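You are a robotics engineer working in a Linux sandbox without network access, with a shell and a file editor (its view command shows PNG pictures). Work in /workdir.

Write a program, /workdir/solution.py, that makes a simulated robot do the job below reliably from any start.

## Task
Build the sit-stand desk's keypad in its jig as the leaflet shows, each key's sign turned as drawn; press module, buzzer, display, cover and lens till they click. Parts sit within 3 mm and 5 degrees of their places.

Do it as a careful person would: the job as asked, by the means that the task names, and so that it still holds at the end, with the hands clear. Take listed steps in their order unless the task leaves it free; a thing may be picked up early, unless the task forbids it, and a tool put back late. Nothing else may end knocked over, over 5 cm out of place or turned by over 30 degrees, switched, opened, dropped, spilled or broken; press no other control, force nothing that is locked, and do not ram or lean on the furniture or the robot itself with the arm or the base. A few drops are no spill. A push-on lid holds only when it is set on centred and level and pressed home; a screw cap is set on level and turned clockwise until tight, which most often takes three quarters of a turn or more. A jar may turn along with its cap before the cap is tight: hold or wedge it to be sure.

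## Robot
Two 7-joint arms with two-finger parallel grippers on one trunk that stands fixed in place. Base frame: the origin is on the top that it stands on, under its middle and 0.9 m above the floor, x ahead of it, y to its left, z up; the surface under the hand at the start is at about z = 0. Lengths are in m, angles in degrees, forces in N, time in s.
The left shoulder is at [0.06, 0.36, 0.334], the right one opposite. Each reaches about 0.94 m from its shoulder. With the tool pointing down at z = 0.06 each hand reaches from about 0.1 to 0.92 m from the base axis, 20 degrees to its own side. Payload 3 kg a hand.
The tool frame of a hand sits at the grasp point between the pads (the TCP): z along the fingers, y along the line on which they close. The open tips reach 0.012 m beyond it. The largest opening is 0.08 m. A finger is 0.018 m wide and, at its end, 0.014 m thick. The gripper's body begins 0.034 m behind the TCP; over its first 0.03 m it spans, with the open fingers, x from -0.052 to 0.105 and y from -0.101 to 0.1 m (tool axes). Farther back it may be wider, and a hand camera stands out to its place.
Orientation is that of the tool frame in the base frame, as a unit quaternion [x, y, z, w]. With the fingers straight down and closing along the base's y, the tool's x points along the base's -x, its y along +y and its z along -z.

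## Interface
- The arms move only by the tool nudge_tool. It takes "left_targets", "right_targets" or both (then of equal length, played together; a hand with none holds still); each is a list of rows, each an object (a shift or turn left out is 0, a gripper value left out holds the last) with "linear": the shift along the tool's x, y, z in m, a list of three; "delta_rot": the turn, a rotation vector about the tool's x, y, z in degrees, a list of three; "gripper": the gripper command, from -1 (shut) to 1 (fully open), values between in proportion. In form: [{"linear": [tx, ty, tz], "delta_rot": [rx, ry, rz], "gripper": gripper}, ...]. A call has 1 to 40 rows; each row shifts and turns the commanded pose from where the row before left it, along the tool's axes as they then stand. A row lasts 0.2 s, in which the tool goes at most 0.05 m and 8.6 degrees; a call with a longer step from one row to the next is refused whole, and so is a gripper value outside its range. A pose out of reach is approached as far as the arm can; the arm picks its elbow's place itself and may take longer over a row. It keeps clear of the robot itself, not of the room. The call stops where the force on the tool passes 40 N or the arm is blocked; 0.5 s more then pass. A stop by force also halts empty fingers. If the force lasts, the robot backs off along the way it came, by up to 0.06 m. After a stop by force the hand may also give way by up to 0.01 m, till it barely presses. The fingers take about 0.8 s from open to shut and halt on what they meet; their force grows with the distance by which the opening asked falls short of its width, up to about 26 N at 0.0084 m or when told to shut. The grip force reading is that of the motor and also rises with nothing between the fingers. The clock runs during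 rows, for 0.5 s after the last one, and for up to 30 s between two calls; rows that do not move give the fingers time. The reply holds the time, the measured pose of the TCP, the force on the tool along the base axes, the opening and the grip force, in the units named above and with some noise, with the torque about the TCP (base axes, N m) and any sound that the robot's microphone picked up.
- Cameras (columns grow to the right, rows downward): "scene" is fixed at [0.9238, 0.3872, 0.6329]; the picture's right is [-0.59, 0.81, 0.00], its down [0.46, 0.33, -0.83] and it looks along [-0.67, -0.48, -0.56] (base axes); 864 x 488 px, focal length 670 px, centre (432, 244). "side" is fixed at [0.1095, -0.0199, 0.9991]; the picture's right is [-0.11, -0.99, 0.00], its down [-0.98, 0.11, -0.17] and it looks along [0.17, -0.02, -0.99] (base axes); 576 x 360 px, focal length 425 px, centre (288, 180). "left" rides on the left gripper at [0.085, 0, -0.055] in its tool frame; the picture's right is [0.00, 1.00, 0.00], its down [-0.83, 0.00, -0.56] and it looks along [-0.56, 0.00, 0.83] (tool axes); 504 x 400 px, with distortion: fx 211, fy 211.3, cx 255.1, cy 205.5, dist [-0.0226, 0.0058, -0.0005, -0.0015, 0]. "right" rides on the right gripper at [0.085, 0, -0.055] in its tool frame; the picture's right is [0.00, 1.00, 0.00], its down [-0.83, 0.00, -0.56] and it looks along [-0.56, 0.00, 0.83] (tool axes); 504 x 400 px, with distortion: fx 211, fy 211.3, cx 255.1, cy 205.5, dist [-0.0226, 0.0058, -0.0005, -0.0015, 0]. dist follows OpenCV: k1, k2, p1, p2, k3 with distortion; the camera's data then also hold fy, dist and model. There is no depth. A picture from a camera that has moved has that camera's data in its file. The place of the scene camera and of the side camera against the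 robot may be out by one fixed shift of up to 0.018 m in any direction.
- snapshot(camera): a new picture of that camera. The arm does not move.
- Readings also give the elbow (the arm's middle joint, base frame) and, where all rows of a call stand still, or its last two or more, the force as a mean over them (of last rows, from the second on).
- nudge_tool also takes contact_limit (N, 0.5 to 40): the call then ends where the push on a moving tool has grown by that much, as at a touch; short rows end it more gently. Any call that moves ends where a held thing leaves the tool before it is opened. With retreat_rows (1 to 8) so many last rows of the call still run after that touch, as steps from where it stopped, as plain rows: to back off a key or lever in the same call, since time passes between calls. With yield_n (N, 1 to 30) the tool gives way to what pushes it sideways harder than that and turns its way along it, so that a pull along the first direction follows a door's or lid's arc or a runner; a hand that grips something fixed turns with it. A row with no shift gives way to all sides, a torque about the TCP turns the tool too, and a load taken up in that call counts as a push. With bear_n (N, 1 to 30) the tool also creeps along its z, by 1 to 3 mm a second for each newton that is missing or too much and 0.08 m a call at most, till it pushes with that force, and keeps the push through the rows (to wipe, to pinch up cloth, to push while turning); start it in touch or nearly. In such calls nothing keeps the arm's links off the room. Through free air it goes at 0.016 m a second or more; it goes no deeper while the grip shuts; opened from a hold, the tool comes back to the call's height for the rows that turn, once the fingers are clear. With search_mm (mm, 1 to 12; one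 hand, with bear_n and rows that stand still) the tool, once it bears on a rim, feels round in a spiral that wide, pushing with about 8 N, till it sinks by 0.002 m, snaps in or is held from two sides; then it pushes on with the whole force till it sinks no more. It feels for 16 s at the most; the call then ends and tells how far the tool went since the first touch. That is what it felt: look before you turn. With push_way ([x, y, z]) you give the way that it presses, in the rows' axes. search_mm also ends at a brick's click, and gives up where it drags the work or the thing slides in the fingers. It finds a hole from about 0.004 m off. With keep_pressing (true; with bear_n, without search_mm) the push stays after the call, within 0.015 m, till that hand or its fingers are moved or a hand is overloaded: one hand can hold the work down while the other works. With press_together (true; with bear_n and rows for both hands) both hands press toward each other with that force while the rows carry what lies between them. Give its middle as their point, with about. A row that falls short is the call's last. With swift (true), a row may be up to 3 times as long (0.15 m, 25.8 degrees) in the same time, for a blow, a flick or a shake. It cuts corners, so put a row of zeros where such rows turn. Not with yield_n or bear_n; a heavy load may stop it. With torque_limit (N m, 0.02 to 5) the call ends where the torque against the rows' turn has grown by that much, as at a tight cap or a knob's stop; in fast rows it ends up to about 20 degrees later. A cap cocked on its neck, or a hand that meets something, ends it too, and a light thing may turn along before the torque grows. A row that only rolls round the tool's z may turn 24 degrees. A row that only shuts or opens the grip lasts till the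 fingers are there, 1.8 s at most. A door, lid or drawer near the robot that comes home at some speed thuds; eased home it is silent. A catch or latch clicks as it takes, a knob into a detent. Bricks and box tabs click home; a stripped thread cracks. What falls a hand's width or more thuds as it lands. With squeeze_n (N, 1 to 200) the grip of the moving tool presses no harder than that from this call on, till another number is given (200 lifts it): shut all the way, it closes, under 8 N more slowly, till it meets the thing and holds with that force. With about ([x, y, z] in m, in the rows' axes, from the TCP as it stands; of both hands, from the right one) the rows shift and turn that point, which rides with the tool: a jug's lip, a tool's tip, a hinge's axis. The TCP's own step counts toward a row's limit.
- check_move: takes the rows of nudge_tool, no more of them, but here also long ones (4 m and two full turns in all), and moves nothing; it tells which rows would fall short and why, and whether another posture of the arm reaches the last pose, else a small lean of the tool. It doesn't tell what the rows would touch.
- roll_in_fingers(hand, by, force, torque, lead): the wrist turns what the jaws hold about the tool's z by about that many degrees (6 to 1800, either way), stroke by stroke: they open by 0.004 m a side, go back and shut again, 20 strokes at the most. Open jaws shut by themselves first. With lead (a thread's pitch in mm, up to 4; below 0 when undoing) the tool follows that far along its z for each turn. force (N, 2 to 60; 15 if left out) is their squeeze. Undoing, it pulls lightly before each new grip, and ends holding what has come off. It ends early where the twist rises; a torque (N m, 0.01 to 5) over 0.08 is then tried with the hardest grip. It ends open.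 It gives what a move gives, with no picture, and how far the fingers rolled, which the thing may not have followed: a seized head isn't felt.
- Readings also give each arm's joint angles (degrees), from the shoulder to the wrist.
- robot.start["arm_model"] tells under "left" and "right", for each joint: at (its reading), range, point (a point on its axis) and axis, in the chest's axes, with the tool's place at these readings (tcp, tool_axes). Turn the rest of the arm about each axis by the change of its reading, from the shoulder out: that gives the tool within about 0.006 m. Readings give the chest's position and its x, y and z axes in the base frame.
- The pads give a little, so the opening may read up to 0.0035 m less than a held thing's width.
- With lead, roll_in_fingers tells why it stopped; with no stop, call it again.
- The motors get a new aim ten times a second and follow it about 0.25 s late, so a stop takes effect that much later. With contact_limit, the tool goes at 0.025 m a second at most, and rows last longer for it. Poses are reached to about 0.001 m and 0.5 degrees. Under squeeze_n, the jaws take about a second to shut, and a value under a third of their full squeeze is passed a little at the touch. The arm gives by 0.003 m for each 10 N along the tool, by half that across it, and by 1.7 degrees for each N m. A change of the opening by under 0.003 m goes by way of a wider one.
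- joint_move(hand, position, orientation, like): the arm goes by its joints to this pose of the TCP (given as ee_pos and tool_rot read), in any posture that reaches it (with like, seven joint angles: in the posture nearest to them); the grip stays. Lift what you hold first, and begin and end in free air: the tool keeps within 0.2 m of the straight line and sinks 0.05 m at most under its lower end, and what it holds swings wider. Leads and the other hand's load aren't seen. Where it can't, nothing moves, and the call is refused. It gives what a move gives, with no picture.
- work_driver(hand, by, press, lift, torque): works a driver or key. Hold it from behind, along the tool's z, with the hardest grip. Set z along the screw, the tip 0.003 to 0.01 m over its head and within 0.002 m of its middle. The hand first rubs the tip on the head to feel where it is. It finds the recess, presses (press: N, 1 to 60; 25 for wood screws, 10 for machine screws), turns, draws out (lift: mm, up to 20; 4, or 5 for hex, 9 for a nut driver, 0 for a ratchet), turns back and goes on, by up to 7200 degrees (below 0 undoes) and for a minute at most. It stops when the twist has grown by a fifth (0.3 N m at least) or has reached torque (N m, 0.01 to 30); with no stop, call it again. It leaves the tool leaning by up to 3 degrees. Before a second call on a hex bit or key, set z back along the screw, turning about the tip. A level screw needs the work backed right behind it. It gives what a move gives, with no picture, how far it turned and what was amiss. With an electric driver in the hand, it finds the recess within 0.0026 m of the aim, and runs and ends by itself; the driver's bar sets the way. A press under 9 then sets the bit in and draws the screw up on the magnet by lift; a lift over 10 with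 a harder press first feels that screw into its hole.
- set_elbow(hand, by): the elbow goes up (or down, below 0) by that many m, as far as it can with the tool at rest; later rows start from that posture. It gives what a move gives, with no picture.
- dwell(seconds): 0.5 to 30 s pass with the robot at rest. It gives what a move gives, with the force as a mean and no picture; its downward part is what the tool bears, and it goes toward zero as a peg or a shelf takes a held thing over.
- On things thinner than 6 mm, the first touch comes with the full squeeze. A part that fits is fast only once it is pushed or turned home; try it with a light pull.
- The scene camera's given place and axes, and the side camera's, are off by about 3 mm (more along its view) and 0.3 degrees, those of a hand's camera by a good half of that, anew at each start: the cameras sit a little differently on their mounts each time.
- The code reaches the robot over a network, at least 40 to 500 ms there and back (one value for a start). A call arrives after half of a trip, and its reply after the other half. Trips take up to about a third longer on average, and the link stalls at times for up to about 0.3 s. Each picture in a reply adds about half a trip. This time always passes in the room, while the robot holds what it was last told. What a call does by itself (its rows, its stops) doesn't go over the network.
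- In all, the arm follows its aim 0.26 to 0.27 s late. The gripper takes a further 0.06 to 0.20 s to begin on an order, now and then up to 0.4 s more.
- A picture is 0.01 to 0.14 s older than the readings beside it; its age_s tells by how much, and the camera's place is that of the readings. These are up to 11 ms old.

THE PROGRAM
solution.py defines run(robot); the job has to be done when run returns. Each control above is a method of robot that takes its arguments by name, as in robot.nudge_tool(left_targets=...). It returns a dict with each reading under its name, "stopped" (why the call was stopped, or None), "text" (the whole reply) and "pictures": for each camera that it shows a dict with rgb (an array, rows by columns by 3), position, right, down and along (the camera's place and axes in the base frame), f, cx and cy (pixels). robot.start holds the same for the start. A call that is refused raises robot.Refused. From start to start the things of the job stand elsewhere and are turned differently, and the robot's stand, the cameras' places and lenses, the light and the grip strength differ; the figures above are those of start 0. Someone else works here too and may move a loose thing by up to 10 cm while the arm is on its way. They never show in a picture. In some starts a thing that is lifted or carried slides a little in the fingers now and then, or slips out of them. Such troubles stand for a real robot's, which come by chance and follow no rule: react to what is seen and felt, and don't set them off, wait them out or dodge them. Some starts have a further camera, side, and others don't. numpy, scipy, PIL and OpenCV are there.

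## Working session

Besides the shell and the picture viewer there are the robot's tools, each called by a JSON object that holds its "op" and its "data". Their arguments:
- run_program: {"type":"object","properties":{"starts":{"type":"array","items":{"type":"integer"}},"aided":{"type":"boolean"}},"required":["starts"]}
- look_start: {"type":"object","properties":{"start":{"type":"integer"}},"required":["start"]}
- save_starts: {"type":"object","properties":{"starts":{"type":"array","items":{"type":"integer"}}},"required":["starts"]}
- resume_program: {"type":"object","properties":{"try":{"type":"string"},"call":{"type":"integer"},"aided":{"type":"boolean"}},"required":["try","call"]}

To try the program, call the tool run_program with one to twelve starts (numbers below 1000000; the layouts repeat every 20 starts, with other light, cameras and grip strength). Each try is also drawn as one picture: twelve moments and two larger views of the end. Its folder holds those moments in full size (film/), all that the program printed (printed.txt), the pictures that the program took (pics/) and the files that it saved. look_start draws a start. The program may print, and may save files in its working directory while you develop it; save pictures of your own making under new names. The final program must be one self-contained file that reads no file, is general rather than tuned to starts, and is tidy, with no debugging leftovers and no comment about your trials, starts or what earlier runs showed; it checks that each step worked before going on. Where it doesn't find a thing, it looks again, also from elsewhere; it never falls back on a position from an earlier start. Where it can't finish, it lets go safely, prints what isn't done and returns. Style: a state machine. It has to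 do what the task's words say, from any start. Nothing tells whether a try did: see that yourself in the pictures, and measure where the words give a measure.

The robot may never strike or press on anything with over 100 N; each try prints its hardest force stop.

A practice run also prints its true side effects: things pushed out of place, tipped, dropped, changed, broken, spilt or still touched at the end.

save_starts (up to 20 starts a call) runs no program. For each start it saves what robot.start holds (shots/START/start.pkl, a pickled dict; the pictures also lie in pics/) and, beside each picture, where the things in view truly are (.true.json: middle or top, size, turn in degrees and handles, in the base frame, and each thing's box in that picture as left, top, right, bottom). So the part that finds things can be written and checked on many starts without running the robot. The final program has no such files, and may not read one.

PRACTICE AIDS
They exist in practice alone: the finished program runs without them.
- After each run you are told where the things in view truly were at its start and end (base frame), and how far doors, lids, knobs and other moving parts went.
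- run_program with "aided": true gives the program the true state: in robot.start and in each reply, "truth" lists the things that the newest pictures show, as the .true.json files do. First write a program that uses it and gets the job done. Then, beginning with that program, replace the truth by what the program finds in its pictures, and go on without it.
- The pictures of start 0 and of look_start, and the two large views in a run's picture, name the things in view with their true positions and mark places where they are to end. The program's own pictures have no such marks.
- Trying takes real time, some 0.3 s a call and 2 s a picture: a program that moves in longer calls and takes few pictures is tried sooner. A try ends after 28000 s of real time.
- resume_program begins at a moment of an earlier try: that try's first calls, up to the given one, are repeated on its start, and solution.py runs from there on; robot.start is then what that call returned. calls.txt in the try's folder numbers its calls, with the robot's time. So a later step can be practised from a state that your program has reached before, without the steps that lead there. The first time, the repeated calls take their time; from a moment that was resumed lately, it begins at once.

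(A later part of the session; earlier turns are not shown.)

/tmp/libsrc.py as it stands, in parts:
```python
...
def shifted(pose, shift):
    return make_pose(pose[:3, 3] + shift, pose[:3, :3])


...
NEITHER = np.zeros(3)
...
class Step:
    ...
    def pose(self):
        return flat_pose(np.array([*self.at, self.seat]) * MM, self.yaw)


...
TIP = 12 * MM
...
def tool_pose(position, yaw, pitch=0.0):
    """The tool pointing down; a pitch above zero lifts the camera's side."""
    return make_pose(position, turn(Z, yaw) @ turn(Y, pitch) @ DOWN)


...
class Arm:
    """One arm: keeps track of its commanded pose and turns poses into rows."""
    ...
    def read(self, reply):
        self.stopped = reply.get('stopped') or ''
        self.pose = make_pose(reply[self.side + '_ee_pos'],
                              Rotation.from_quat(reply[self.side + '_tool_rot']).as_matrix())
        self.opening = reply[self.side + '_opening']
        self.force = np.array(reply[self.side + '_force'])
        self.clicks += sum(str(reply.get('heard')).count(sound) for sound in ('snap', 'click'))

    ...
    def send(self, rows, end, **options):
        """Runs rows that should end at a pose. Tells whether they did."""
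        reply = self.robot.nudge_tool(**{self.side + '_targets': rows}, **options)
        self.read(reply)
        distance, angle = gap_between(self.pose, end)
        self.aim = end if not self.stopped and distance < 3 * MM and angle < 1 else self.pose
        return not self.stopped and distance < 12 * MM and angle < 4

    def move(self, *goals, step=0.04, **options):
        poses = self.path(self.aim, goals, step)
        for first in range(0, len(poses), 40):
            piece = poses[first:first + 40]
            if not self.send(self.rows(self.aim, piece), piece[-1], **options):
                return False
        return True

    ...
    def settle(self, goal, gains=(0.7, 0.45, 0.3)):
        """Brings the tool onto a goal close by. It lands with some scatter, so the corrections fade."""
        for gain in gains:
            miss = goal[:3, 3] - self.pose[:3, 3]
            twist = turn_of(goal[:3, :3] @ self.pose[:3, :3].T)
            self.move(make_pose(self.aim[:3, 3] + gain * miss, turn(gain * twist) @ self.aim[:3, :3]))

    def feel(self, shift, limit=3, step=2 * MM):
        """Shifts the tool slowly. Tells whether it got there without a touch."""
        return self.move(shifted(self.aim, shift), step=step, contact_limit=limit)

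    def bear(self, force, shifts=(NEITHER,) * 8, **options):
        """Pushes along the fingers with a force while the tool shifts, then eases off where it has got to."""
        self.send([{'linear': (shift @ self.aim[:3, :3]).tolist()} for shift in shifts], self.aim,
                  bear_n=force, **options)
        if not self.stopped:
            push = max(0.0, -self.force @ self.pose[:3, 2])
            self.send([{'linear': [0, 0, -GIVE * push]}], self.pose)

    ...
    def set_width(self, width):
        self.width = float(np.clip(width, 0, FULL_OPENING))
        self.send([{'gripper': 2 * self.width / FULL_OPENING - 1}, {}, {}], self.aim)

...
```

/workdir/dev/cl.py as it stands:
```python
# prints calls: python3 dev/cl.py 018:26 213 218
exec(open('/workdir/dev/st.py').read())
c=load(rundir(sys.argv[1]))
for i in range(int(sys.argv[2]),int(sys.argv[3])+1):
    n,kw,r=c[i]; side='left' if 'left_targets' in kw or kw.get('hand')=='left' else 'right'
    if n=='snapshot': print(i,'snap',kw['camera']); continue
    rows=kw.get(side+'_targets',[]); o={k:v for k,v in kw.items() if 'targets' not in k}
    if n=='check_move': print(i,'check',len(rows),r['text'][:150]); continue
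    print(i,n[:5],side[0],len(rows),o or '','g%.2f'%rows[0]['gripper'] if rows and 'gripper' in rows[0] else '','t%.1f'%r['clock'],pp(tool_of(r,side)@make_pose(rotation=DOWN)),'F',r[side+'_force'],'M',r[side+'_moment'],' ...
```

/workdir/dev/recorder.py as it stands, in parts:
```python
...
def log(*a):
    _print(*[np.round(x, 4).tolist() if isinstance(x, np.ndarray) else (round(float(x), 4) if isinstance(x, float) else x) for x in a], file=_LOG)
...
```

```bash
cd /workdir && sed -n 143,260p runs/018_start22/log.txt | cut -c1-190 | awk '!/check\]/ || c++<6'; grep "found" runs/018_start22/log.txt; sed -n 42,68p runs/018_start25/log.txt | cut -c1-150;  sed -n 111,130p runs/018_start30/log.txt | cut -c1-190
```

```text
NEXT_STEP #370 t=343.2 cpu=47 right display
CHOOSE_GRASP #370 t=343.2 cpu=47 right key dome
   [374 check] left hand would fall short: row 6, 7 (row 6: joint 4 at its end (1 is at the shoulder); short by 0.028 m and 0.0 degrees; another 
   plan left key dome direct cost 1.1 open 30 grasp 333.27 448.77 15.75 -0.00 -0.00 -0.00
INSPECT #375 t=351.6 cpu=48 left key dome
   measure key dome 333.06 448.51 0.96 -0.00 -0.00 -0.00 0.76 moved 0.4 2
CHOOSE_GRASP #383 t=358.9 cpu=48 left key dome
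   [384 check] left hand would fall short: row 6, 7, 8, 9, 10, 11, 12, 13, 14 (row 6: the arm would meet the robot's body; short by 0.033 m and 7
   [385 check] left hand would fall short: row 23, 24, 25 (row 23: the arm would meet the robot's body; short by 0.007 m and 0.0 degrees; another
   [386 check] left hand would fall short: row 13, 14, 24, 25, 26 (row 13: the arm would meet the robot's body; short by 0.005 m and 4.0 degrees;
   [387 check] left hand would fall short: row 8, 9, 10, 11, 12, 24, 25, 26, 27, 28, 29, 30, 31, 32, 33, 34, 35 (row 8: joint 1, 7 at its end (1 
   plan left key dome shift cost -1.2 open 30 grasp 333.06 448.51 13.06 -0.00 0.00 -0.00
PICK #388 t=358.9 cpu=50 left key dome
   feel True  {'limit': 4, 'step': 0.004} 332.40 447.90 21.30 0.23 -0.00 -0.11 [-0.1, -0.5, 0.0]
   settle [0.1, -0.2, 0.0] 0.3
   feel True  {'limit': 4} 333.10 448.30 12.50 -0.12 0.34 0.34 [-0.5, 0.0, 0.4]
   closed 14.4
   feel True  {'limit': 8, 'step': 0.004} 332.60 449.30 24.20 -0.23 -0.00 0.34 [-0.9, -0.7, -0.4]
LAY_DOWN #395 t=369.6 cpu=50 left key dome
   [397 check] left hand would fall short: row 1 (row 1: the arm would meet the robot's body; short by 0.013 m and 0.0 degrees; another posture o
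   found cover 376.26 -136.43 9.18 0.12 -0.28 -81.54 0.85
   found key frame 312.29 145.63 9.12 -0.00 0.00 92.12 0.83
   found circuit board 380.17 235.00 17.14 -0.00 -0.00 -90.14 0.78
   found key dome 166.55 61.38 25.85 0.77 106.86 89.47 0.83
   found key dome 333.27 448.77 0.75 -0.00 -0.00 -0.00 0.81
   found lens 290.40 -161.65 17.07 0.00 -0.00 89.63 0.76
   found sit key 244.27 -157.76 9.16 -0.00 -0.00 94.51 0.74
   found key dome 451.01 311.54 9.89 73.90 -157.75 -129.82 0.73
   found key dome 149.19 58.72 9.00 0.00 0.00 0.00 0.72
   found stand key 302.22 -53.85 9.05 0.00 0.00 179.57 0.67
   found display 312.85 337.02 9.05 0.00 0.00 129.27 0.82
   found arrow key 203.35 -135.72 9.40 0.00 -0.00 -179.28 0.80
   found radio module 271.29 401.27 9.12 -0.00 -0.00 32.08 0.76
   found arrow key 430.36 92.04 7.57 0.16 22.69 -75.94 0.71
   found buzzer 292.00 285.04 9.29 0.00 -0.00 0.00 0.71
NEXT_STEP #160 t=172.4 cpu=37 right circuit board
CHOOSE_GRASP #160 t=172.4 cpu=37 right radio module
PRINT radio module: there is no way to take it
RECOVER #160 t=172.4 cpu=44 right radio module
CHOOSE_GRASP #161 t=180.7 cpu=44 right radio module
SEARCH #161 t=180.7 cpu=44 right radio module
CHOOSE_GRASP #165 t=183.1 cpu=46 right radio module
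SEARCH #165 t=183.1 cpu=46 right radio module
   found radio module 487.02 200.99 1.90 -0.64 2.23 59.53 0.64
CHOOSE_GRASP #240 t=232.1 cpu=50 left radio module
PRINT radio module: there is no way to take it
RECOVER #240 t=232.1 cpu=57 left radio module
CHOOSE_GRASP #241 t=243.2 cpu=57 left radio module
SEARCH #241 t=243.2 cpu=57 left radio module
   found radio module 487.21 200.96 1.13 -1.55 1.04 59.40 0.84
CHOOSE_GRASP #315 t=286.3 cpu=61 right radio module
PRINT radio module: there is no way to take it
RECOVER #315 t=286.3 cpu=67 right radio module
CHOOSE_GRASP #316 t=297.2 cpu=67 right radio module
SEARCH #316 t=297.2 cpu=67 right radio module
   found radio module 487.58 201.15 0.89 0.40 1.87 59.52 0.76
CHOOSE_GRASP #390 t=341.5 cpu=71 left radio module
PRINT radio module: there is no way to take it
RECOVER #390 t=341.5 cpu=77 left radio module
CHOOSE_GRASP #391 t=351.9 cpu=77 left radio module
SEARCH #391 t=351.9 cpu=77 left radio module
PRINT The radio module is not to be found.
NEXT_STEP #324 t=387.9 cpu=46 right radio module
CHOOSE_GRASP #324 t=387.9 cpu=46 right buzzer
   [327 check] left hand would fall short: row 16 (row 16: the arm would meet the robot's body; short by 0.019 m and 0.0 degrees; no clear postur
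   [328 check] left hand would fall short: row 36 (row 36: the arm would meet the robot's body; short by 0.019 m and 0.0 degrees; no clear postur
   [329 check] left hand would fall short: row 10 (row 10: the arm would meet the robot's body; short by 0.022 m and 0.0 degrees; no clear postur
   [330 check] left hand would fall short: row 31 (row 31: the arm would meet the robot's body; short by 0.02 m and 0.0 degrees; no clear posture
PRINT buzzer: there is no way to take it
RECOVER #330 t=397.6 cpu=47 left buzzer
CHOOSE_GRASP #331 t=399.9 cpu=47 left buzzer
SEARCH #331 t=399.9 cpu=47 left buzzer
   found buzzer 156.86 397.00 9.00 -0.00 0.00 0.00 0.69
CHOOSE_GRASP #339 t=406.1 cpu=47 left buzzer
   [340 check] left hand would fall short: row 15 (row 15: the arm would meet the robot's body; short by 0.019 m and 0.0 degrees; no clear postur
   [341 check] left hand would fall short: row 27 (row 27: the arm would meet the robot's body; short by 0.018 m and 0.0 degrees; no clear postur
   [342 check] left hand would fall short: row 6 (row 6: the arm would meet the robot's body; short by 0.02 m and 0.0 degrees; no clear posture r
   [343 check] left hand would fall short: row 19 (row 19: the arm would meet the robot's body; short by 0.021 m and 0.0 degrees; no clear postur
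PRINT buzzer: there is no way to take it
RECOVER #343 t=406.1 cpu=48 left buzzer
CHOOSE_GRASP #344 t=410.0 cpu=48 left buzzer
SEARCH #344 t=410.0 cpu=48 left buzzer
```

```bash
cd /workdir && sed -n '160,$p' runs/018_start22/log.txt | cut -c1-150 | grep -v "check\]" | head -24;  sed -n '160,$p' runs/018_start22/log.txt | grep "check\]" | sed -n '1,3p;100,106p' | cut -c1-200; python3 dev/cl.py 018:22 388 420 | grep -v check | cut -c1-200
```

```text
   feel True  {'limit': 8, 'step': 0.004} 332.60 449.30 24.20 -0.23 -0.00 0.34 [-0.9, -0.7, -0.4]
LAY_DOWN #395 t=369.6 cpu=50 left key dome
   feel True   333.50 448.70 18.40 -0.23 -0.00 0.34 [0.2, -0.1, 0.5]
   [608 nudge] left hand out of reach, approached as far as the arm can: row 2 (row 2: the arm would meet the robot's body; short by 0.009 m and 0.0 d
CHOOSE_GRASP #608 t=393.1 cpu=57 left key dome
   plan left key dome shift cost -1.2 open 30 grasp 333.47 448.69 16.16 -0.23 0.00 -0.00
INSPECT #609 t=393.1 cpu=58 left key dome
CHOOSE_GRASP #702 t=395.9 cpu=60 left key dome
   plan left key dome shift cost -0.1 open 30 grasp 333.66 448.69 16.28 -0.23 -10.00 0.02
INSPECT #703 t=395.9 cpu=62 left key dome
CHOOSE_GRASP #835 t=395.9 cpu=65 left key dome
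   plan left key dome shift cost 0.3 open 30 grasp 333.47 448.69 16.16 -0.21 0.06 -15.00
INSPECT #836 t=395.9 cpu=67 left key dome
CHOOSE_GRASP #928 t=395.9 cpu=69 left key dome
   plan left key dome shift cost 0.3 open 30 grasp 333.46 448.69 16.16 -0.21 -0.06 15.00
INSPECT #929 t=395.9 cpu=71 left key dome
CHOOSE_GRASP #1021 t=395.9 cpu=73 left key dome
   plan left key dome shift cost 0.3 open 30 grasp 333.46 448.68 16.16 -0.17 -0.10 30.00
INSPECT #1024 t=395.9 cpu=75 left key dome
CHOOSE_GRASP #1116 t=395.9 cpu=77 left key dome
   plan left key dome shift cost 0.4 open 30 grasp 333.45 448.68 16.16 -0.12 -0.12 45.00
INSPECT #1121 t=395.9 cpu=79 left key dome
CHOOSE_GRASP #1213 t=395.9 cpu=81 left key dome
   plan left key dome shift cost 0.4 open 30 grasp 333.47 448.67 16.16 -0.01 0.06 -75.00
   [397 check] left hand would fall short: row 1 (row 1: the arm would meet the robot's body; short by 0.013 m and 0.0 degrees; another posture o
   [398 check] left hand would fall short: row 1 (row 1: the arm would meet the robot's body; short by 0.013 m and 0.0 degrees; another posture o
   [399 check] left hand would fall short: row 1 (row 1: the arm would meet the robot's body; short by 0.013 m and 0.0 degrees; another posture o
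   [512 check] left hand would fall short: row 1 (row 1: the arm would meet the robot's body; short by 0.013 m and 0.0 degrees; another posture o
   [513 check] left hand would fall short: row 1, 2 (row 1: the arm would meet the robot's body; short by 0.011 m and 0.0 degrees; another postur
   [514 check] left hand would fall short: row 1, 2 (row 1: the arm would meet the robot's body; short by 0.011 m and 0.0 degrees; another postur
   [516 check] left hand would fall short: row 1 (row 1: the arm would meet the robot's body; short by 0.013 m and 0.0 degrees; another posture o
   [517 check] left hand would fall short: row 1 (row 1: the arm would meet the robot's body; short by 0.013 m and 0.0 degrees; another posture o
   [518 check] left hand would fall short: row 1 (row 1: the arm would meet the robot's body; short by 0.013 m and 0.0 degrees; another posture o
   [519 check] left hand would fall short: row 1 (row 1: the arm would meet the robot's body; short by 0.013 m and 0.0 degrees; another posture o
389 nudge l 1   t361.8 333.60 448.20 48.20 0.23 -0.00 -0.11 F [0.7, 0.2, 0.8] M [-0.04, -0.03, 0.01] o30.3 0.0 [127, -9, -160, 170, -54, 4, 21]  
390 nudge l 7 {'contact_limit': 4}  t363.8 332.40 447.90 21.30 0.23 -0.00 -0.11 F [-0.1, -0.5, 0.0] M [0.01, -0.01, -0.01] o30.3 0.1 [124, -18, -161, 162, -85, 6, 47]  
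391 nudge l 1   t364.6 334.20 447.80 21.00 0.23 -0.00 -0.11 F [0.2, 0.4, -0.2] M [0.03, 0.02, 0.02] o30.3 0.0 [124, -18, -160, 162, -84, 6, 46]  
392 nudge l 1   t365.4 333.20 448.30 21.10 0.23 -0.00 -0.11 F [-0.1, 0.3, -0.3] M [-0.04, 0.0, 0.0] o30.3 0.1 [121, -19, -158, 162, -85, 7, 47]  
393 nudge l 4 {'contact_limit': 4}  t366.8 333.10 448.30 12.50 -0.12 0.34 0.34 F [-0.5, 0.0, 0.4] M [0.01, -0.03, 0.0] o30.3 0.1 [112, -23, -151, 160, -90, 11, 50]  
394 nudge l 3  g-1.00 t368.4 333.10 448.10 12.80 -0.23 -0.00 0.34 F [0.1, 1.0, 0.0] M [0.02, 0.03, -0.01] o14.4 42.0 [112, -23, -151, 160, -91, 11, 51]  
395 nudge l 3 {'contact_limit': 8}  t369.6 332.60 449.30 24.20 -0.23 -0.00 0.34 F [-0.9, -0.7, -0.4] M [-0.03, -0.02, -0.02] o14.4 42.2 [105, -21, -144, 162, -86, 12, 46]  
```

```bash
cd /workdir && cat dev/build.sh; cat > dev/x19.py <<'EOF'

def run(robot):
    arm=Arm(robot,'left'); L=lambda *a: log(*a)
    def J(): return [round(x) for x in robot.last['left_joint angles']]
    arm.move(tool_pose((0.42,0.3,0.3),0), tool_pose((0.42,0.2,0.1),0))
    arm.set_width(0)
    def drag(x,y,top,shift,force,yaw=0):
        arm.move(tool_pose((arm.aim[0,3],arm.aim[1,3],0.07),yaw),tool_pose((x,y,0.07),yaw),tool_pose((x,y,top+TIP+0.008),yaw)); arm.settle(arm.aim)
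        r=arm.feel(-0.012*Z,limit=2); L('touch',r,np.round(arm.pose[:3,3]*1e3,1))
        arm.bear(force,[NEITHER]*3+[np.array(shift)/10]*10); L('dragged',np.round(arm.pose[:3,3]*1e3,1),arm.force,arm.stopped)
        arm.move(shifted(arm.aim,0.05*Z)); robot.snapshot(camera='left')
    drag(0.488,0.199,0.010,(0,-0.04,0),3)
    drag(0.487,0.233,0.010,(0,0.03,0),3)
    drag(0.34,0.24,0.0184,(0.03,0,0),3)
    drag(0.389,0.358,0.0186,(-0.04,0,0),3)
    drag(0.40,0.315,0.019,(0,-0.03,0),2)
    drag(0.344,-0.034,0.0246,(0.04,0,0),3)
    # two-stage closing on the key frame
    arm.move(shifted(arm.aim,0.03*Z)); arm.set_width(0.07)
    g=tool_pose((0.342,0.106,0.0245),-72+90-90)
    arm.move(shifted(g,0.06*Z)); arm.move(g,step=0.01)
    t=robot.clock; arm.send([{'gripper':-1}],arm.aim,squeeze_n=6); L('soft',robot.clock-t,arm.opening,robot.last['left_finger_force'],robot.last['text'][-300:])
    t=robot.clock; arm.send([{'gripper':-1},{}],arm.aim,squeeze_n=200); L('hard',robot.clock-t,arm.opening,robot.last['left_finger_force'],robot.last['text'][-300:])
    arm.set_width(0.06); L('open',arm.opening); arm.move(shifted(g,0.06*Z))
    # wind up the wrist, then unwind
    arm.move(tool_pose((0.4,0.15,0.08),-150,44),tool_pose((0.355,0.19,0.06),-90,-26)); L('wound',J())
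    arm.move(shifted(arm.aim,Z*0.13+0.03*X)); L('up',J(),np.round(arm.pose[:3,3],3))
    goal=tool_pose((0.40,0.2,0.22),0); t=robot.clock
    r=robot.joint_move(hand='left',position=goal[:3,3].tolist(),orientation=Rotation.from_matrix(goal[:3,:3]).as_quat().tolist(),like=robot.start['left_joint angles'])
    arm.read(r); L('joint',robot.clock-t,J(),np.round(arm.pose[:3,3],4),r['text'][-300:])
    arm.aim=goal; arm.move(shifted(goal,0.02*Z)); L('after',np.round(arm.pose[:3,3],4))
_print=print
EOF
dev/build.sh src/[a-z]_*.py dev/x19.py dev/recorder.py
```

```text
#!/bin/bash
# usage: build.sh [files after the library...]
cd /workdir; cat "$@" > solution.py; python3 -m py_compile solution.py && wc -l solution.py
1919 solution.py
```

{"op": "run_program", "data": {"starts": [25], "aided": true}}

```text
start 25: the program ran to its end; ended at 98 s after 66 calls; force stops 2, the hardest at 40 N; side effects: none; picture: runs/019_start25/film.png
truly, at the start (base frame, m): circuit board middle [0.43, 0.185, 0.019], turned -90.0 degrees; key dome middle [0.204, 0.194, 0.013], turned 24.0 degrees; key dome middle [0.389, 0.358, 0.013], turned 143.0 degrees; key dome middle [0.334, 0.373, 0.008], turned 176.0 degrees; key dome middle [0.487, 0.233, 0.005], turned -4.0 degrees; key frame middle [0.342, 0.106, 0.013], turned -72.0 degrees; arrow keycap middle [0.344, -0.034, 0.016], turned -127.0 degrees; arrow keycap middle [0.276, -0.185, 0.016], turned 10.0 degrees; sit keycap middle [0.222, -0.268, 0.014], turned 72.0 degrees; stand keycap middle [0.305, -0.308, 0.008], turned -161.0 degrees; radio module middle [0.488, 0.201, 0.005], turned 59.0 degrees; buzzer middle [0.34, 0.24, 0.013], turned 48.0 degrees; height display middle [0.4, 0.315, 0.013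], turned -175.0 degrees; keypad cover middle [0.44, -0.148, 0.015], turned -100.0 degrees; display lens middle [0.34, -0.212, 0.019], turned -90.0 degrees; keypad leaflet middle [0.635, 0.093, 0.133], turned -94.0 degrees
truly, at the end (base frame, m): circuit board middle [0.43, 0.185, 0.019], turned -90.0 degrees; key dome middle [0.204, 0.194, 0.013], turned 24.0 degrees; key dome middle [0.388, 0.358, 0.013], turned 143.0 degrees; key dome middle [0.334, 0.373, 0.008], turned 176.0 degrees; key dome middle [0.488, 0.24, 0.005], turned -5.0 degrees; key frame middle [0.342, 0.106, 0.013], turned -72.0 degrees; arrow keycap middle [0.345, -0.034, 0.016], turned -128.0 degrees; arrow keycap middle [0.276, -0.185, 0.016], turned 10.0 degrees; sit keycap middle [0.222, -0.269, 0.014], turned 73.0 degrees; stand keycap middle [0.305, -0.308, 0.008], turned -161.0 degrees; radio module middle [0.488, 0.167, 0.005], turned 60.0 degrees; buzzer middle [0.34, 0.24, 0.013], turned 48.0 degrees; height display middle [0.4, 0.315, 0.013], turned -175.0 degrees; keypad cover middle [0.44, -0.148, 0.015], turned -100.0 degrees; display lens middle [0.34, -0.212, 0.019], turned -90.0 degrees; keypad leaflet middle [0.635, 0.093, 0.133], turned -94.0 degrees
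```

```bash
cd /workdir && cut -c1-420 runs/019_start25/log.txt
```

```text
touch False [488.0, 198.4, 22.5]
dragged [488.1, 159.0, 22.5] [0.2, 0.4, 0.0] 
touch False [486.8, 232.5, 22.6]
dragged [486.7, 263.2, 22.6] [0.9, -0.2, 0.7] 
touch False [339.6, 239.9, 30.1]
   [26 nudge] stopped in row 6 (left hand): the force on the tool passed its limit at 40 N (the readings are from after the stop); the commanded pose is now the measured one
dragged [342.8, 240.0, 30.3] [1.3, -0.1, -0.2] stopped in row 6 (left hand): the force on the tool passed its limit at 40 N (the readings are from after the stop); the commanded pose is now the measured one
touch False [388.9, 358.8, 30.4]
dragged [349.6, 358.7, 27.2] [0.2, -0.1, -0.2] 
   [36 nudge] left hand out of reach, approached as far as the arm can: row 2 (row 2: joint 4 at its end (1 is at the shoulder); short by 0.015 m and 0.0 degrees)
   [38 nudge] left hand out of reach, approached as far as the arm can: row 1 (row 1: joint 4 at its end (1 is at the shoulder); short by 0.007 m and 0.0 degrees)
touch True [349.8, 358.6, 51.4]
dragged [349.4, 328.8, 42.9] [0.0, 1.2, -1.3] 
touch False [343.4, -34.0, 36.8]
   [52 nudge] stopped in row 6 (left hand): the force on the tool passed its limit at 40 N (the readings are from after the stop); the commanded pose is now the measured one
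dragged [347.3, -33.9, 36.7] [-0.1, -0.4, 0.4] stopped in row 6 (left hand): the force on the tool passed its limit at 40 N (the readings are from after the stop); the commanded pose is now the measured one
soft 3.1 0.0459 7.2 oint angles: [27.5, 7.7, 4.8, 111.6, -0.7, 60.7, 32.6]
right_elbow: [0.1661, -0.2986, 0.6352]
left joints allow a turn about the tool's z of: [230.0, -200.0]
chest position: [0.0002, -0.0001, 0.3341]
chest axes: [[1.0, 0.0, 0.0], [0.0, 1.0, 0.0], [0.0, 0.0, 1.0]]
stops so far: 2, the hardest at 40 N
hard 1.0 0.0455 34.8 oint angles: [27.5, 7.7, 4.8, 111.6, -0.7, 60.7, 32.6]
right_elbow: [0.1661, -0.2986, 0.6352]
left joints allow a turn about the tool's z of: [230.0, -200.0]
chest position: [0.0002, -0.0001, 0.3341]
chest axes: [[1.0, 0.0, 0.0], [0.0, 1.0, 0.0], [0.0, 0.0, 1.0]]
stops so far: 2, the hardest at 40 N
open 0.0598
wound [-21, 27, 20, 151, -106, -18, 14]
up [-48, 16, 60, 136, -158, -33, 82] [0.384, 0.189, 0.189]
joint 4.8 [5, -21, 22, 158, 11, 42, 17] [0.3996, 0.1996, 0.2198] 0.04, -0.01]
right_opening: 0.08
right_finger_force: 0.0
right_joint angles: [27.5, 7.7, 4.8, 111.6, -0.7, 60.7, 32.6]
right_elbow: [0.1661, -0.2986, 0.6352]
chest position: [0.0002, -0.0001, 0.3341]
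chest axes: [[1.0, 0.0, 0.0], [0.0, 1.0, 0.0], [0.0, 0.0, 1.0]]
stops so far: 2, the hardest at 40 N
after [0.4005, 0.2, 0.24]
real s 75 cpu s 0 calls 66
```

```bash
cd /workdir && wc -l src/*.py && cat src/a_geometry.py src/b_shapes.py
```

```text
  127 src/a_geometry.py
  239 src/b_shapes.py
  214 src/c_vision.py
  186 src/d_search.py
  207 src/e_bench.py
  169 src/f_arm.py
  233 src/g_plan.py
  480 src/h_job.py
 1855 total
import itertools
from collections import Counter
from dataclasses import dataclass, field
from enum import Enum, auto
from functools import cache, cached_property

import cv2
import numpy as np
from scipy.spatial.transform import Rotation

MM = 0.001
X, Y, Z = np.eye(3)


# ---------------------------------------------------------------- geometry

def unit(v):
    return v / (np.linalg.norm(v, axis=-1, keepdims=True) + 1e-12)


def turn(axis, degrees=1.0):
    """Rotation matrix about an axis; with one argument, from a rotation vector in degrees."""
    return Rotation.from_rotvec(np.asarray(axis, float) * degrees, degrees=True).as_matrix()


def turn_of(rotation):
    return Rotation.from_matrix(rotation).as_rotvec(degrees=True)


def wrap(degrees, period=360.0):
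    return (degrees + period / 2) % period - period / 2


def angle_between(a, b):
    return float(np.degrees(np.arccos(np.clip(unit(a) @ unit(b), -1, 1))))


def swing(a, b):
    """Rotation vector (degrees) of the shortest turn from direction a to direction b."""
    return unit(np.cross(a, b)) * angle_between(a, b)


def make_pose(position=(0, 0, 0), rotation=None):
    pose = np.eye(4)
    pose[:3, 3] = position
    if rotation is not None:
        pose[:3, :3] = rotation
    return pose


def flat_pose(position, yaw):
    return make_pose(position, turn(Z, yaw))


def inverse(pose):
    return make_pose(-pose[:3, :3].T @ pose[:3, 3], pose[:3, :3].T)


def apply(pose, points):
    return np.asarray(points) @ pose[:3, :3].T + pose[:3, 3]


def shifted(pose, shift):
    return make_pose(pose[:3, 3] + shift, pose[:3, :3])


def yaw_of(pose):
    return float(np.degrees(np.arctan2(pose[1, 0] - pose[0, 1], pose[0, 0] + pose[1, 1])))


def tilt_of(pose):
    return angle_between(pose[:3, 2], Z)


def gap_between(a, b):
    """Distance and angle between two poses."""
    return (float(np.linalg.norm(a[:3, 3] - b[:3, 3])),
            float(np.linalg.norm(turn_of(a[:3, :3].T @ b[:3, :3]))))


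@dataclass
class Block:
    """A solid box, or a cylinder along its z."""
    pose: np.ndarray
    half: np.ndarray
    round: bool = False

    @staticmethod
    def of(x, y, z, round=False):
        """From three (low, high) ranges in mm."""
        ranges = np.sort(np.array([x, y, z], float)) * MM
        return Block(make_pose(ranges.mean(1)), np.ptp(ranges, axis=1) / 2, round)

    def at(self, pose, grow=0.0):
        return Block(pose @ self.pose, self.half + grow, self.round)

    def distance(self, points):
        """Distance from the surface, below zero inside."""
        local = np.abs(apply(inverse(self.pose), points))
        beyond = local - self.half
        if self.round:
            beyond = np.c_[np.hypot(local[:, 0], local[:, 1]) - self.half[0], beyond[:, 2]]
        return np.linalg.norm(np.maximum(beyond, 0), axis=1) + np.minimum(beyond.max(1), 0)

    def hides(self, points, eye):
        """Which of the points the block hides from the eye."""
        to_local = inverse(self.pose)
        start = apply(to_local, points)
        way = apply(to_local, eye) - start + 1e-12
        a, b = (-self.half - start) / way, (self.half - start) / way
        enter, leave = np.minimum(a, b).max(1), np.maximum(a, b).min(1)
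        if self.round:
            length = (way[:, :2] ** 2).sum(1)
            nearest = -(start[:, :2] * way[:, :2]).sum(1) / length
            miss = ((start[:, :2] + nearest[:, None] * way[:, :2]) ** 2).sum(1)
            chord = np.sqrt(np.maximum(self.half[0] ** 2 - miss, 0) / length)
            enter, leave = np.maximum(enter, nearest - chord), np.minimum(leave, nearest + chord)
        return np.maximum(enter, 0) < np.minimum(leave, 1)

    def skin(self, spacing):
        """Points spread over the surface."""
        ticks = [np.linspace(-1, 1, 2 * int(np.ceil(h / spacing)) + 1) for h in self.half]
        grid = np.stack(np.meshgrid(*ticks), -1).reshape(-1, 3)
        grid = grid[(np.abs(grid) > 1 - 1e-9).any(1)]
        if self.round:
            grid[:, :2] = unit(grid[:, :2]) * np.abs(grid[:, :2]).max(1, keepdims=True)
        return apply(self.pose, grid * self.half)


# ---------------------------------------------------------------- the parts and the leaflet's steps

class Shape:
    """A rigid thing as a camera sees it: points along its edges, and the solids that hide them.

    Measures are given in mm. An edge point shows when either of its two normals faces the camera.
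    """

    def __init__(self, spacing):
        self.spacing = spacing
        self.edges = np.zeros((0, 4, 3))
        self.blocks = []

    def add(self, points, tangents, first, second):
        rows = np.stack(np.broadcast_arrays(np.asarray(points) * MM, tangents, first, second), 1)
        self.edges = np.concatenate([self.edges, rows])
        return self

    def line(self, a, b, first=Z, second=Z):
        a, b = np.array(a, float), np.array(b, float)
        count = max(1, int(np.linalg.norm(b - a) / self.spacing))
        along = (np.arange(count)[:, None] + 1) / (count + 1)
        return self.add(a + (b - a) * along, unit(b - a), first, second)

    def polygon(self, corners, z):
        for a, b in zip(corners, corners[1:] + corners[:1]):
            self.line((*a, z), (*b, z))
        return self

    def rect(self, x, y, length, width, z, face=Z, wall=0):
        """A level rectangle. It shows with its face, or with its wall (1 outer, -1 inner)."""
        centre, half = np.array([x, y, z], float), np.array([length, width, 0]) / 2
        for out, along in ((X, Y), (Y, X), (-X, Y), (-Y, X)):
            middle = centre + out * half
            self.line(middle - along * half, middle + along * half, face, wall * out)
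        return self

    def circle(self, x, y, radius, z, face=Z, wall=0):
        angles = np.linspace(0, 2 * np.pi, max(10, int(6.3 * radius / self.spacing)), endpoint=False)
        out = np.c_[np.cos(angles), np.sin(angles), 0 * angles]
        return self.add([x, y, z] + radius * out, np.cross(Z, out), face, wall * out)

    def solid(self, length, width, low, high, round=False, at=(0, 0)):
        self.blocks.append(Block.of((at[0] - length / 2, at[0] + length / 2),
                                    (at[1] - width / 2, at[1] + width / 2), (low, high), round))
        return self

    def box(self, length, width, low, high, foot=True):
        self.rect(0, 0, length, width, high, Z, 1).solid(length, width, low, high)
        if foot:
            self.rect(0, 0, length, width, low, -Z, 1)
        if high - low > 3:
            for i, j in itertools.product((-1, 1), repeat=2):
                corner = (i * length / 2, j * width / 2)
                self.line((*corner, low), (*corner, high), i * X, j * Y)
        return self

    def drum(self, radius, low, high, foot=True):
        self.circle(0, 0, radius, high, Z, 1).solid(2 * radius, 2 * radius, low, high, round=True)
        return self.circle(0, 0, radius, low, -Z, 1) if foot else self

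    @cached_property
    def skin(self):
        return np.concatenate([block.skin(max(2 * MM, block.half.max() / 8)) for block in self.blocks])

    @cached_property
    def centre(self):
        return (self.skin.min(0) + self.skin.max(0)) / 2

    @cached_property
    def size(self):
        return np.ptp(self.skin, axis=0)

    def blocks_at(self, pose, grow=0.0):
        return [block.at(pose, grow) for block in self.blocks]

    def turned(self, pose, rotation):
        """The pose after a turn about the shape's centre, given in the shape's own axes."""
        return pose @ make_pose(self.centre - rotation @ self.centre, rotation)

    def resting(self, place, rotation, level):
        """The pose in which the shape rests on a level, with its centre over a place."""
        position = np.r_[place[:2], 0] - rotation @ self.centre
        position[2] = level - (self.skin @ rotation[2]).min()
        return make_pose(position, rotation)

    def seen_from(self, eye):
        """The edge points that show from an eye in the shape's own frame, and their tangents."""
        to_eye = unit(eye - self.edges[:, 0])
        facing = np.einsum('nij,nj->ni', self.edges[:, 2:], to_eye).max(1) > 0.15
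        points, tangents = self.edges[facing, 0], self.edges[facing, 1]
        for block in self.blocks:
            way, radius = eye - block.pose[:3, 3], block.half[0]
            if block.round and block.half[2] > 2 * MM and np.hypot(*way[:2]) > 0.4 * np.linalg.norm(way):
                angles = np.arctan2(way[1], way[0]) + np.array([-1, 1]) * np.arccos(radius / np.hypot(*way[:2]))
                sides = [[radius * np.cos(a), radius * np.sin(a), z * block.half[2]]
                         for a in angles for z in np.linspace(-0.7, 0.7, 5)]
                points = np.r_[points, apply(block.pose, sides)]
                tangents = np.r_[tangents, np.tile(Z, (len(sides), 1))]
        shown = np.ones(len(points), bool)
        for block in self.blocks:
            shown &= ~block.at(np.eye(4), -0.3 * MM).hides(points, eye)
        return points[shown], tangents[shown]


# Places on the keypad in mm: x runs from the display's end to the keys' end, y to the rear.
KEYS_X = (-22, 12, 46, 80)
PINS = ((-5, 18.5), (63, -18.5))
DISPLAY_AT, MODULE_AT, BUZZER_AT, FRAME_AT = (-68, 10.4), (-89, -14.4), (-57, -14.4), (29, 0)
NEITHER = np.zeros(3)


def jig_shape():
    """The wooden jig with the keypad's shell in it; its origin is level with the wood's top."""
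    shape = Shape(5).solid(227.2, 75.2, -7, 0).rect(0, 0, 211.2, 59.2, 0)
    shape.rect(0, 0, 227.2, 75.2, 0, NEITHER, -1).rect(0, 0, 227.2, 75.2, 0, NEITHER, 1)
    for pin in PINS:
        shape.solid(4, 4, 0, 8, round=True, at=pin)
    return shape


def board_shape():
    shape = Shape(2.5).solid(202, 50, 0, 1.6).rect(0, 0, 201.6, 49.8, 1.6, NEITHER, -1)
    for x in KEYS_X:
        shape.circle(x, 0, 10.56, 3.7, NEITHER, -1).circle(x, 0, 8.44, 3.7, NEITHER, 1).circle(x, 0, 6.1, 1.9)
    shape.circle(*BUZZER_AT, 8.0, 3.7, NEITHER, -1).circle(*BUZZER_AT, 6.3, 3.7, NEITHER, 1)
    for x, y in PINS:
        shape.circle(x, y, 2.6, 1.6)
    return shape


def frame_shape():
    shape = Shape(3).box(134.8, 46, 0, 10.5)
    for z, face in ((10.5, Z), (0, -Z)):
        for x in KEYS_X:
            shape.rect(x - FRAME_AT[0], 0, 26.75, 26.75, z, face)
        for x, y in PINS:
            shape.circle(x - FRAME_AT[0], y, 2.5, z, face)
    return shape


def cover_shape():
    shape = Shape(3).box(209.7, 58, 0, 13.7).rect(*DISPLAY_AT, 43.8, 22.2, 13.7)
    for x in KEYS_X:
        shape.rect(x, 0, 23.7, 23.7, 13.7)
    return shape


def key_shape(sign, head=None):
    shape = Shape(1.6).box(21.6, 21.6, 4.1, 15.6, foot=False).box(26.1, 26.1, 0, 4.1)
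    shape.rect(0, 0, 18, 18, 0, -Z).polygon(sign, 15.6)
    return shape.circle(*head, 15.6) if head else shape


@dataclass(eq=False)
class Kind:
    """A kind of part. The fingers hold it by the first solid of its shape."""
    name: str
    shape: Shape
    colour: tuple           # logarithms of red / green, blue / green and brightness, against the table
    tips: float = 0         # mm from the part's bottom up to the fingertips
    period: int = 360       # degrees after which it is the same again; 0 if it is round

    @property
    def body(self):
        return self.shape.blocks[0]

    @property
    def small(self):
        return self.shape.size[0] < 0.06


GREY = (-0.09, 0.14)
MAT_COLOUR = (-0.31, 0.38, -0.5)
JIG = Kind('jig', jig_shape(), (*GREY, -0.95))
BOARD = Kind('circuit board', board_shape(), (-0.65, -0.38, -0.75), tips=-1)
MODULE = Kind('radio module', Shape(1.2).box(17.8, 11.8, 0, 8.4).rect(0, 0, 11.9, 9, 9.5).solid(12, 9, 8, 9.5),
              (-0.5, 0.7, -0.6), tips=3.5, period=180)
BUZZER = Kind('buzzer', Shape(1.0).drum(5.7, 0, 9.4).circle(0, 0, 1.2, 9.4), (-0.03, 0.04, -1.3),
              tips=3.5, period=0)
DISPLAY = Kind('display', Shape(2).box(45.8, 23.9, 0, 10).rect(0, 0, 43.5, 21.6, 10), (-0.04, 0.02, -1.0),
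               tips=3.5, period=180)
DOME = Kind('key dome', Shape(1.0).drum(7.9, 0, 7.2).drum(5.4, 7.2, 9.6, foot=False), (0.31, -0.28, -0.1),
            tips=3, period=0)
FRAME = Kind('key frame', frame_shape(), (-0.03, 0.03, 0.15), tips=3.5, period=180)
ARROW = Kind('arrow key', key_shape([(0, 6.6), (7.2, -5.6), (-7.2, -5.6)]), (*GREY, -0.55), tips=8)
SIT = Kind('sit key', key_shape([(-3.6, 2.7), (-0.9, 2.7), (-0.9, -1.7), (4.6, -1.9), (4.8, -8.7), (2.1, -8.7),
                                 (2.1, -4.5), (-3.4, -4.3)], (-2, 6, 2.6)), (-0.6, 0.72, -0.7), tips=8)
STAND = Kind('stand key', key_shape([(-2.9, 3.9), (2.9, 3.9), (2.8, -9.3), (-2.8, -9.3)], (0, 6.9, 2.55)),
             (-0.88, -0.47, -0.8), tips=8)
COVER = Kind('cover', cover_shape(), (*GREY, -0.85), tips=5)
LENS = Kind('lens', Shape(2).box(49.4, 26.6, 2.9, 4.9).solid(43, 21, 0, 2.9), (0.74, -0.04, -1.3),
            tips=1.8, period=180)


@dataclass(eq=False)
class Step:
    """One part's place on the keypad, in mm from the middle of the board's underside."""
    kind: Kind
    at: tuple
    seat: float             # height of the part's bottom when it is home
    entry: float            # how far above that it first meets its guides
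    guide: Kind             # the part that it is lined up with
    yaw: float = 0
    clicks: bool = False
    floor: float = 0        # height, over the seat, of what lies under the fingertips

    @property
    def pose(self):
        return flat_pose(np.array([*self.at, self.seat]) * MM, self.yaw)


STEPS = [
    Step(BOARD, (0, 0), 0, 12, JIG, floor=1.3),
    Step(MODULE, MODULE_AT, 1.6, 3, BOARD, clicks=True),
    Step(BUZZER, BUZZER_AT, 1.6, 3, BOARD, clicks=True),
    Step(DISPLAY, DISPLAY_AT, 1.6, 3, BOARD, clicks=True),
    *[Step(DOME, (x, 0), 1.6, 3, BOARD) for x in KEYS_X],
    Step(FRAME, FRAME_AT, 1.6, 11, BOARD),
    Step(ARROW, (KEYS_X[0], 0), 7.1, 5, FRAME),
    Step(ARROW, (KEYS_X[1], 0), 7.1, 5, FRAME, yaw=180),
    Step(SIT, (KEYS_X[2], 0), 7.1, 5, FRAME),
    Step(STAND, (KEYS_X[3], 0), 7.1, 5, FRAME),
    Step(COVER, (0, 0), 1.6, 10, FRAME, clicks=True),
    Step(LENS, DISPLAY_AT, 12.4, 3, COVER, clicks=True, floor=2.9),
]

# Heights as the arms read them.
TABLE_TOP, MAT_TOP, JIG_TOP, BOARD_SEAT = 0.5 * MM, 9.0 * MM, 16.0 * MM, 15.2 * MM

# The board and the lens are laid out on two risers each.
RISER = 8 * MM
RISERS = {kind: [Block.of((x - 4, x + 4), (-half, half), (-8, 0)) for x in (-apart, apart)]
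          for kind, apart, half in ((BOARD, 57, 30), (LENS, 13, 17))}

# A bar between two key holes: its place along the part, and its width.
BARS = {COVER: (-5 * MM, 10.3 * MM), FRAME: (0, 7.25 * MM)}
```

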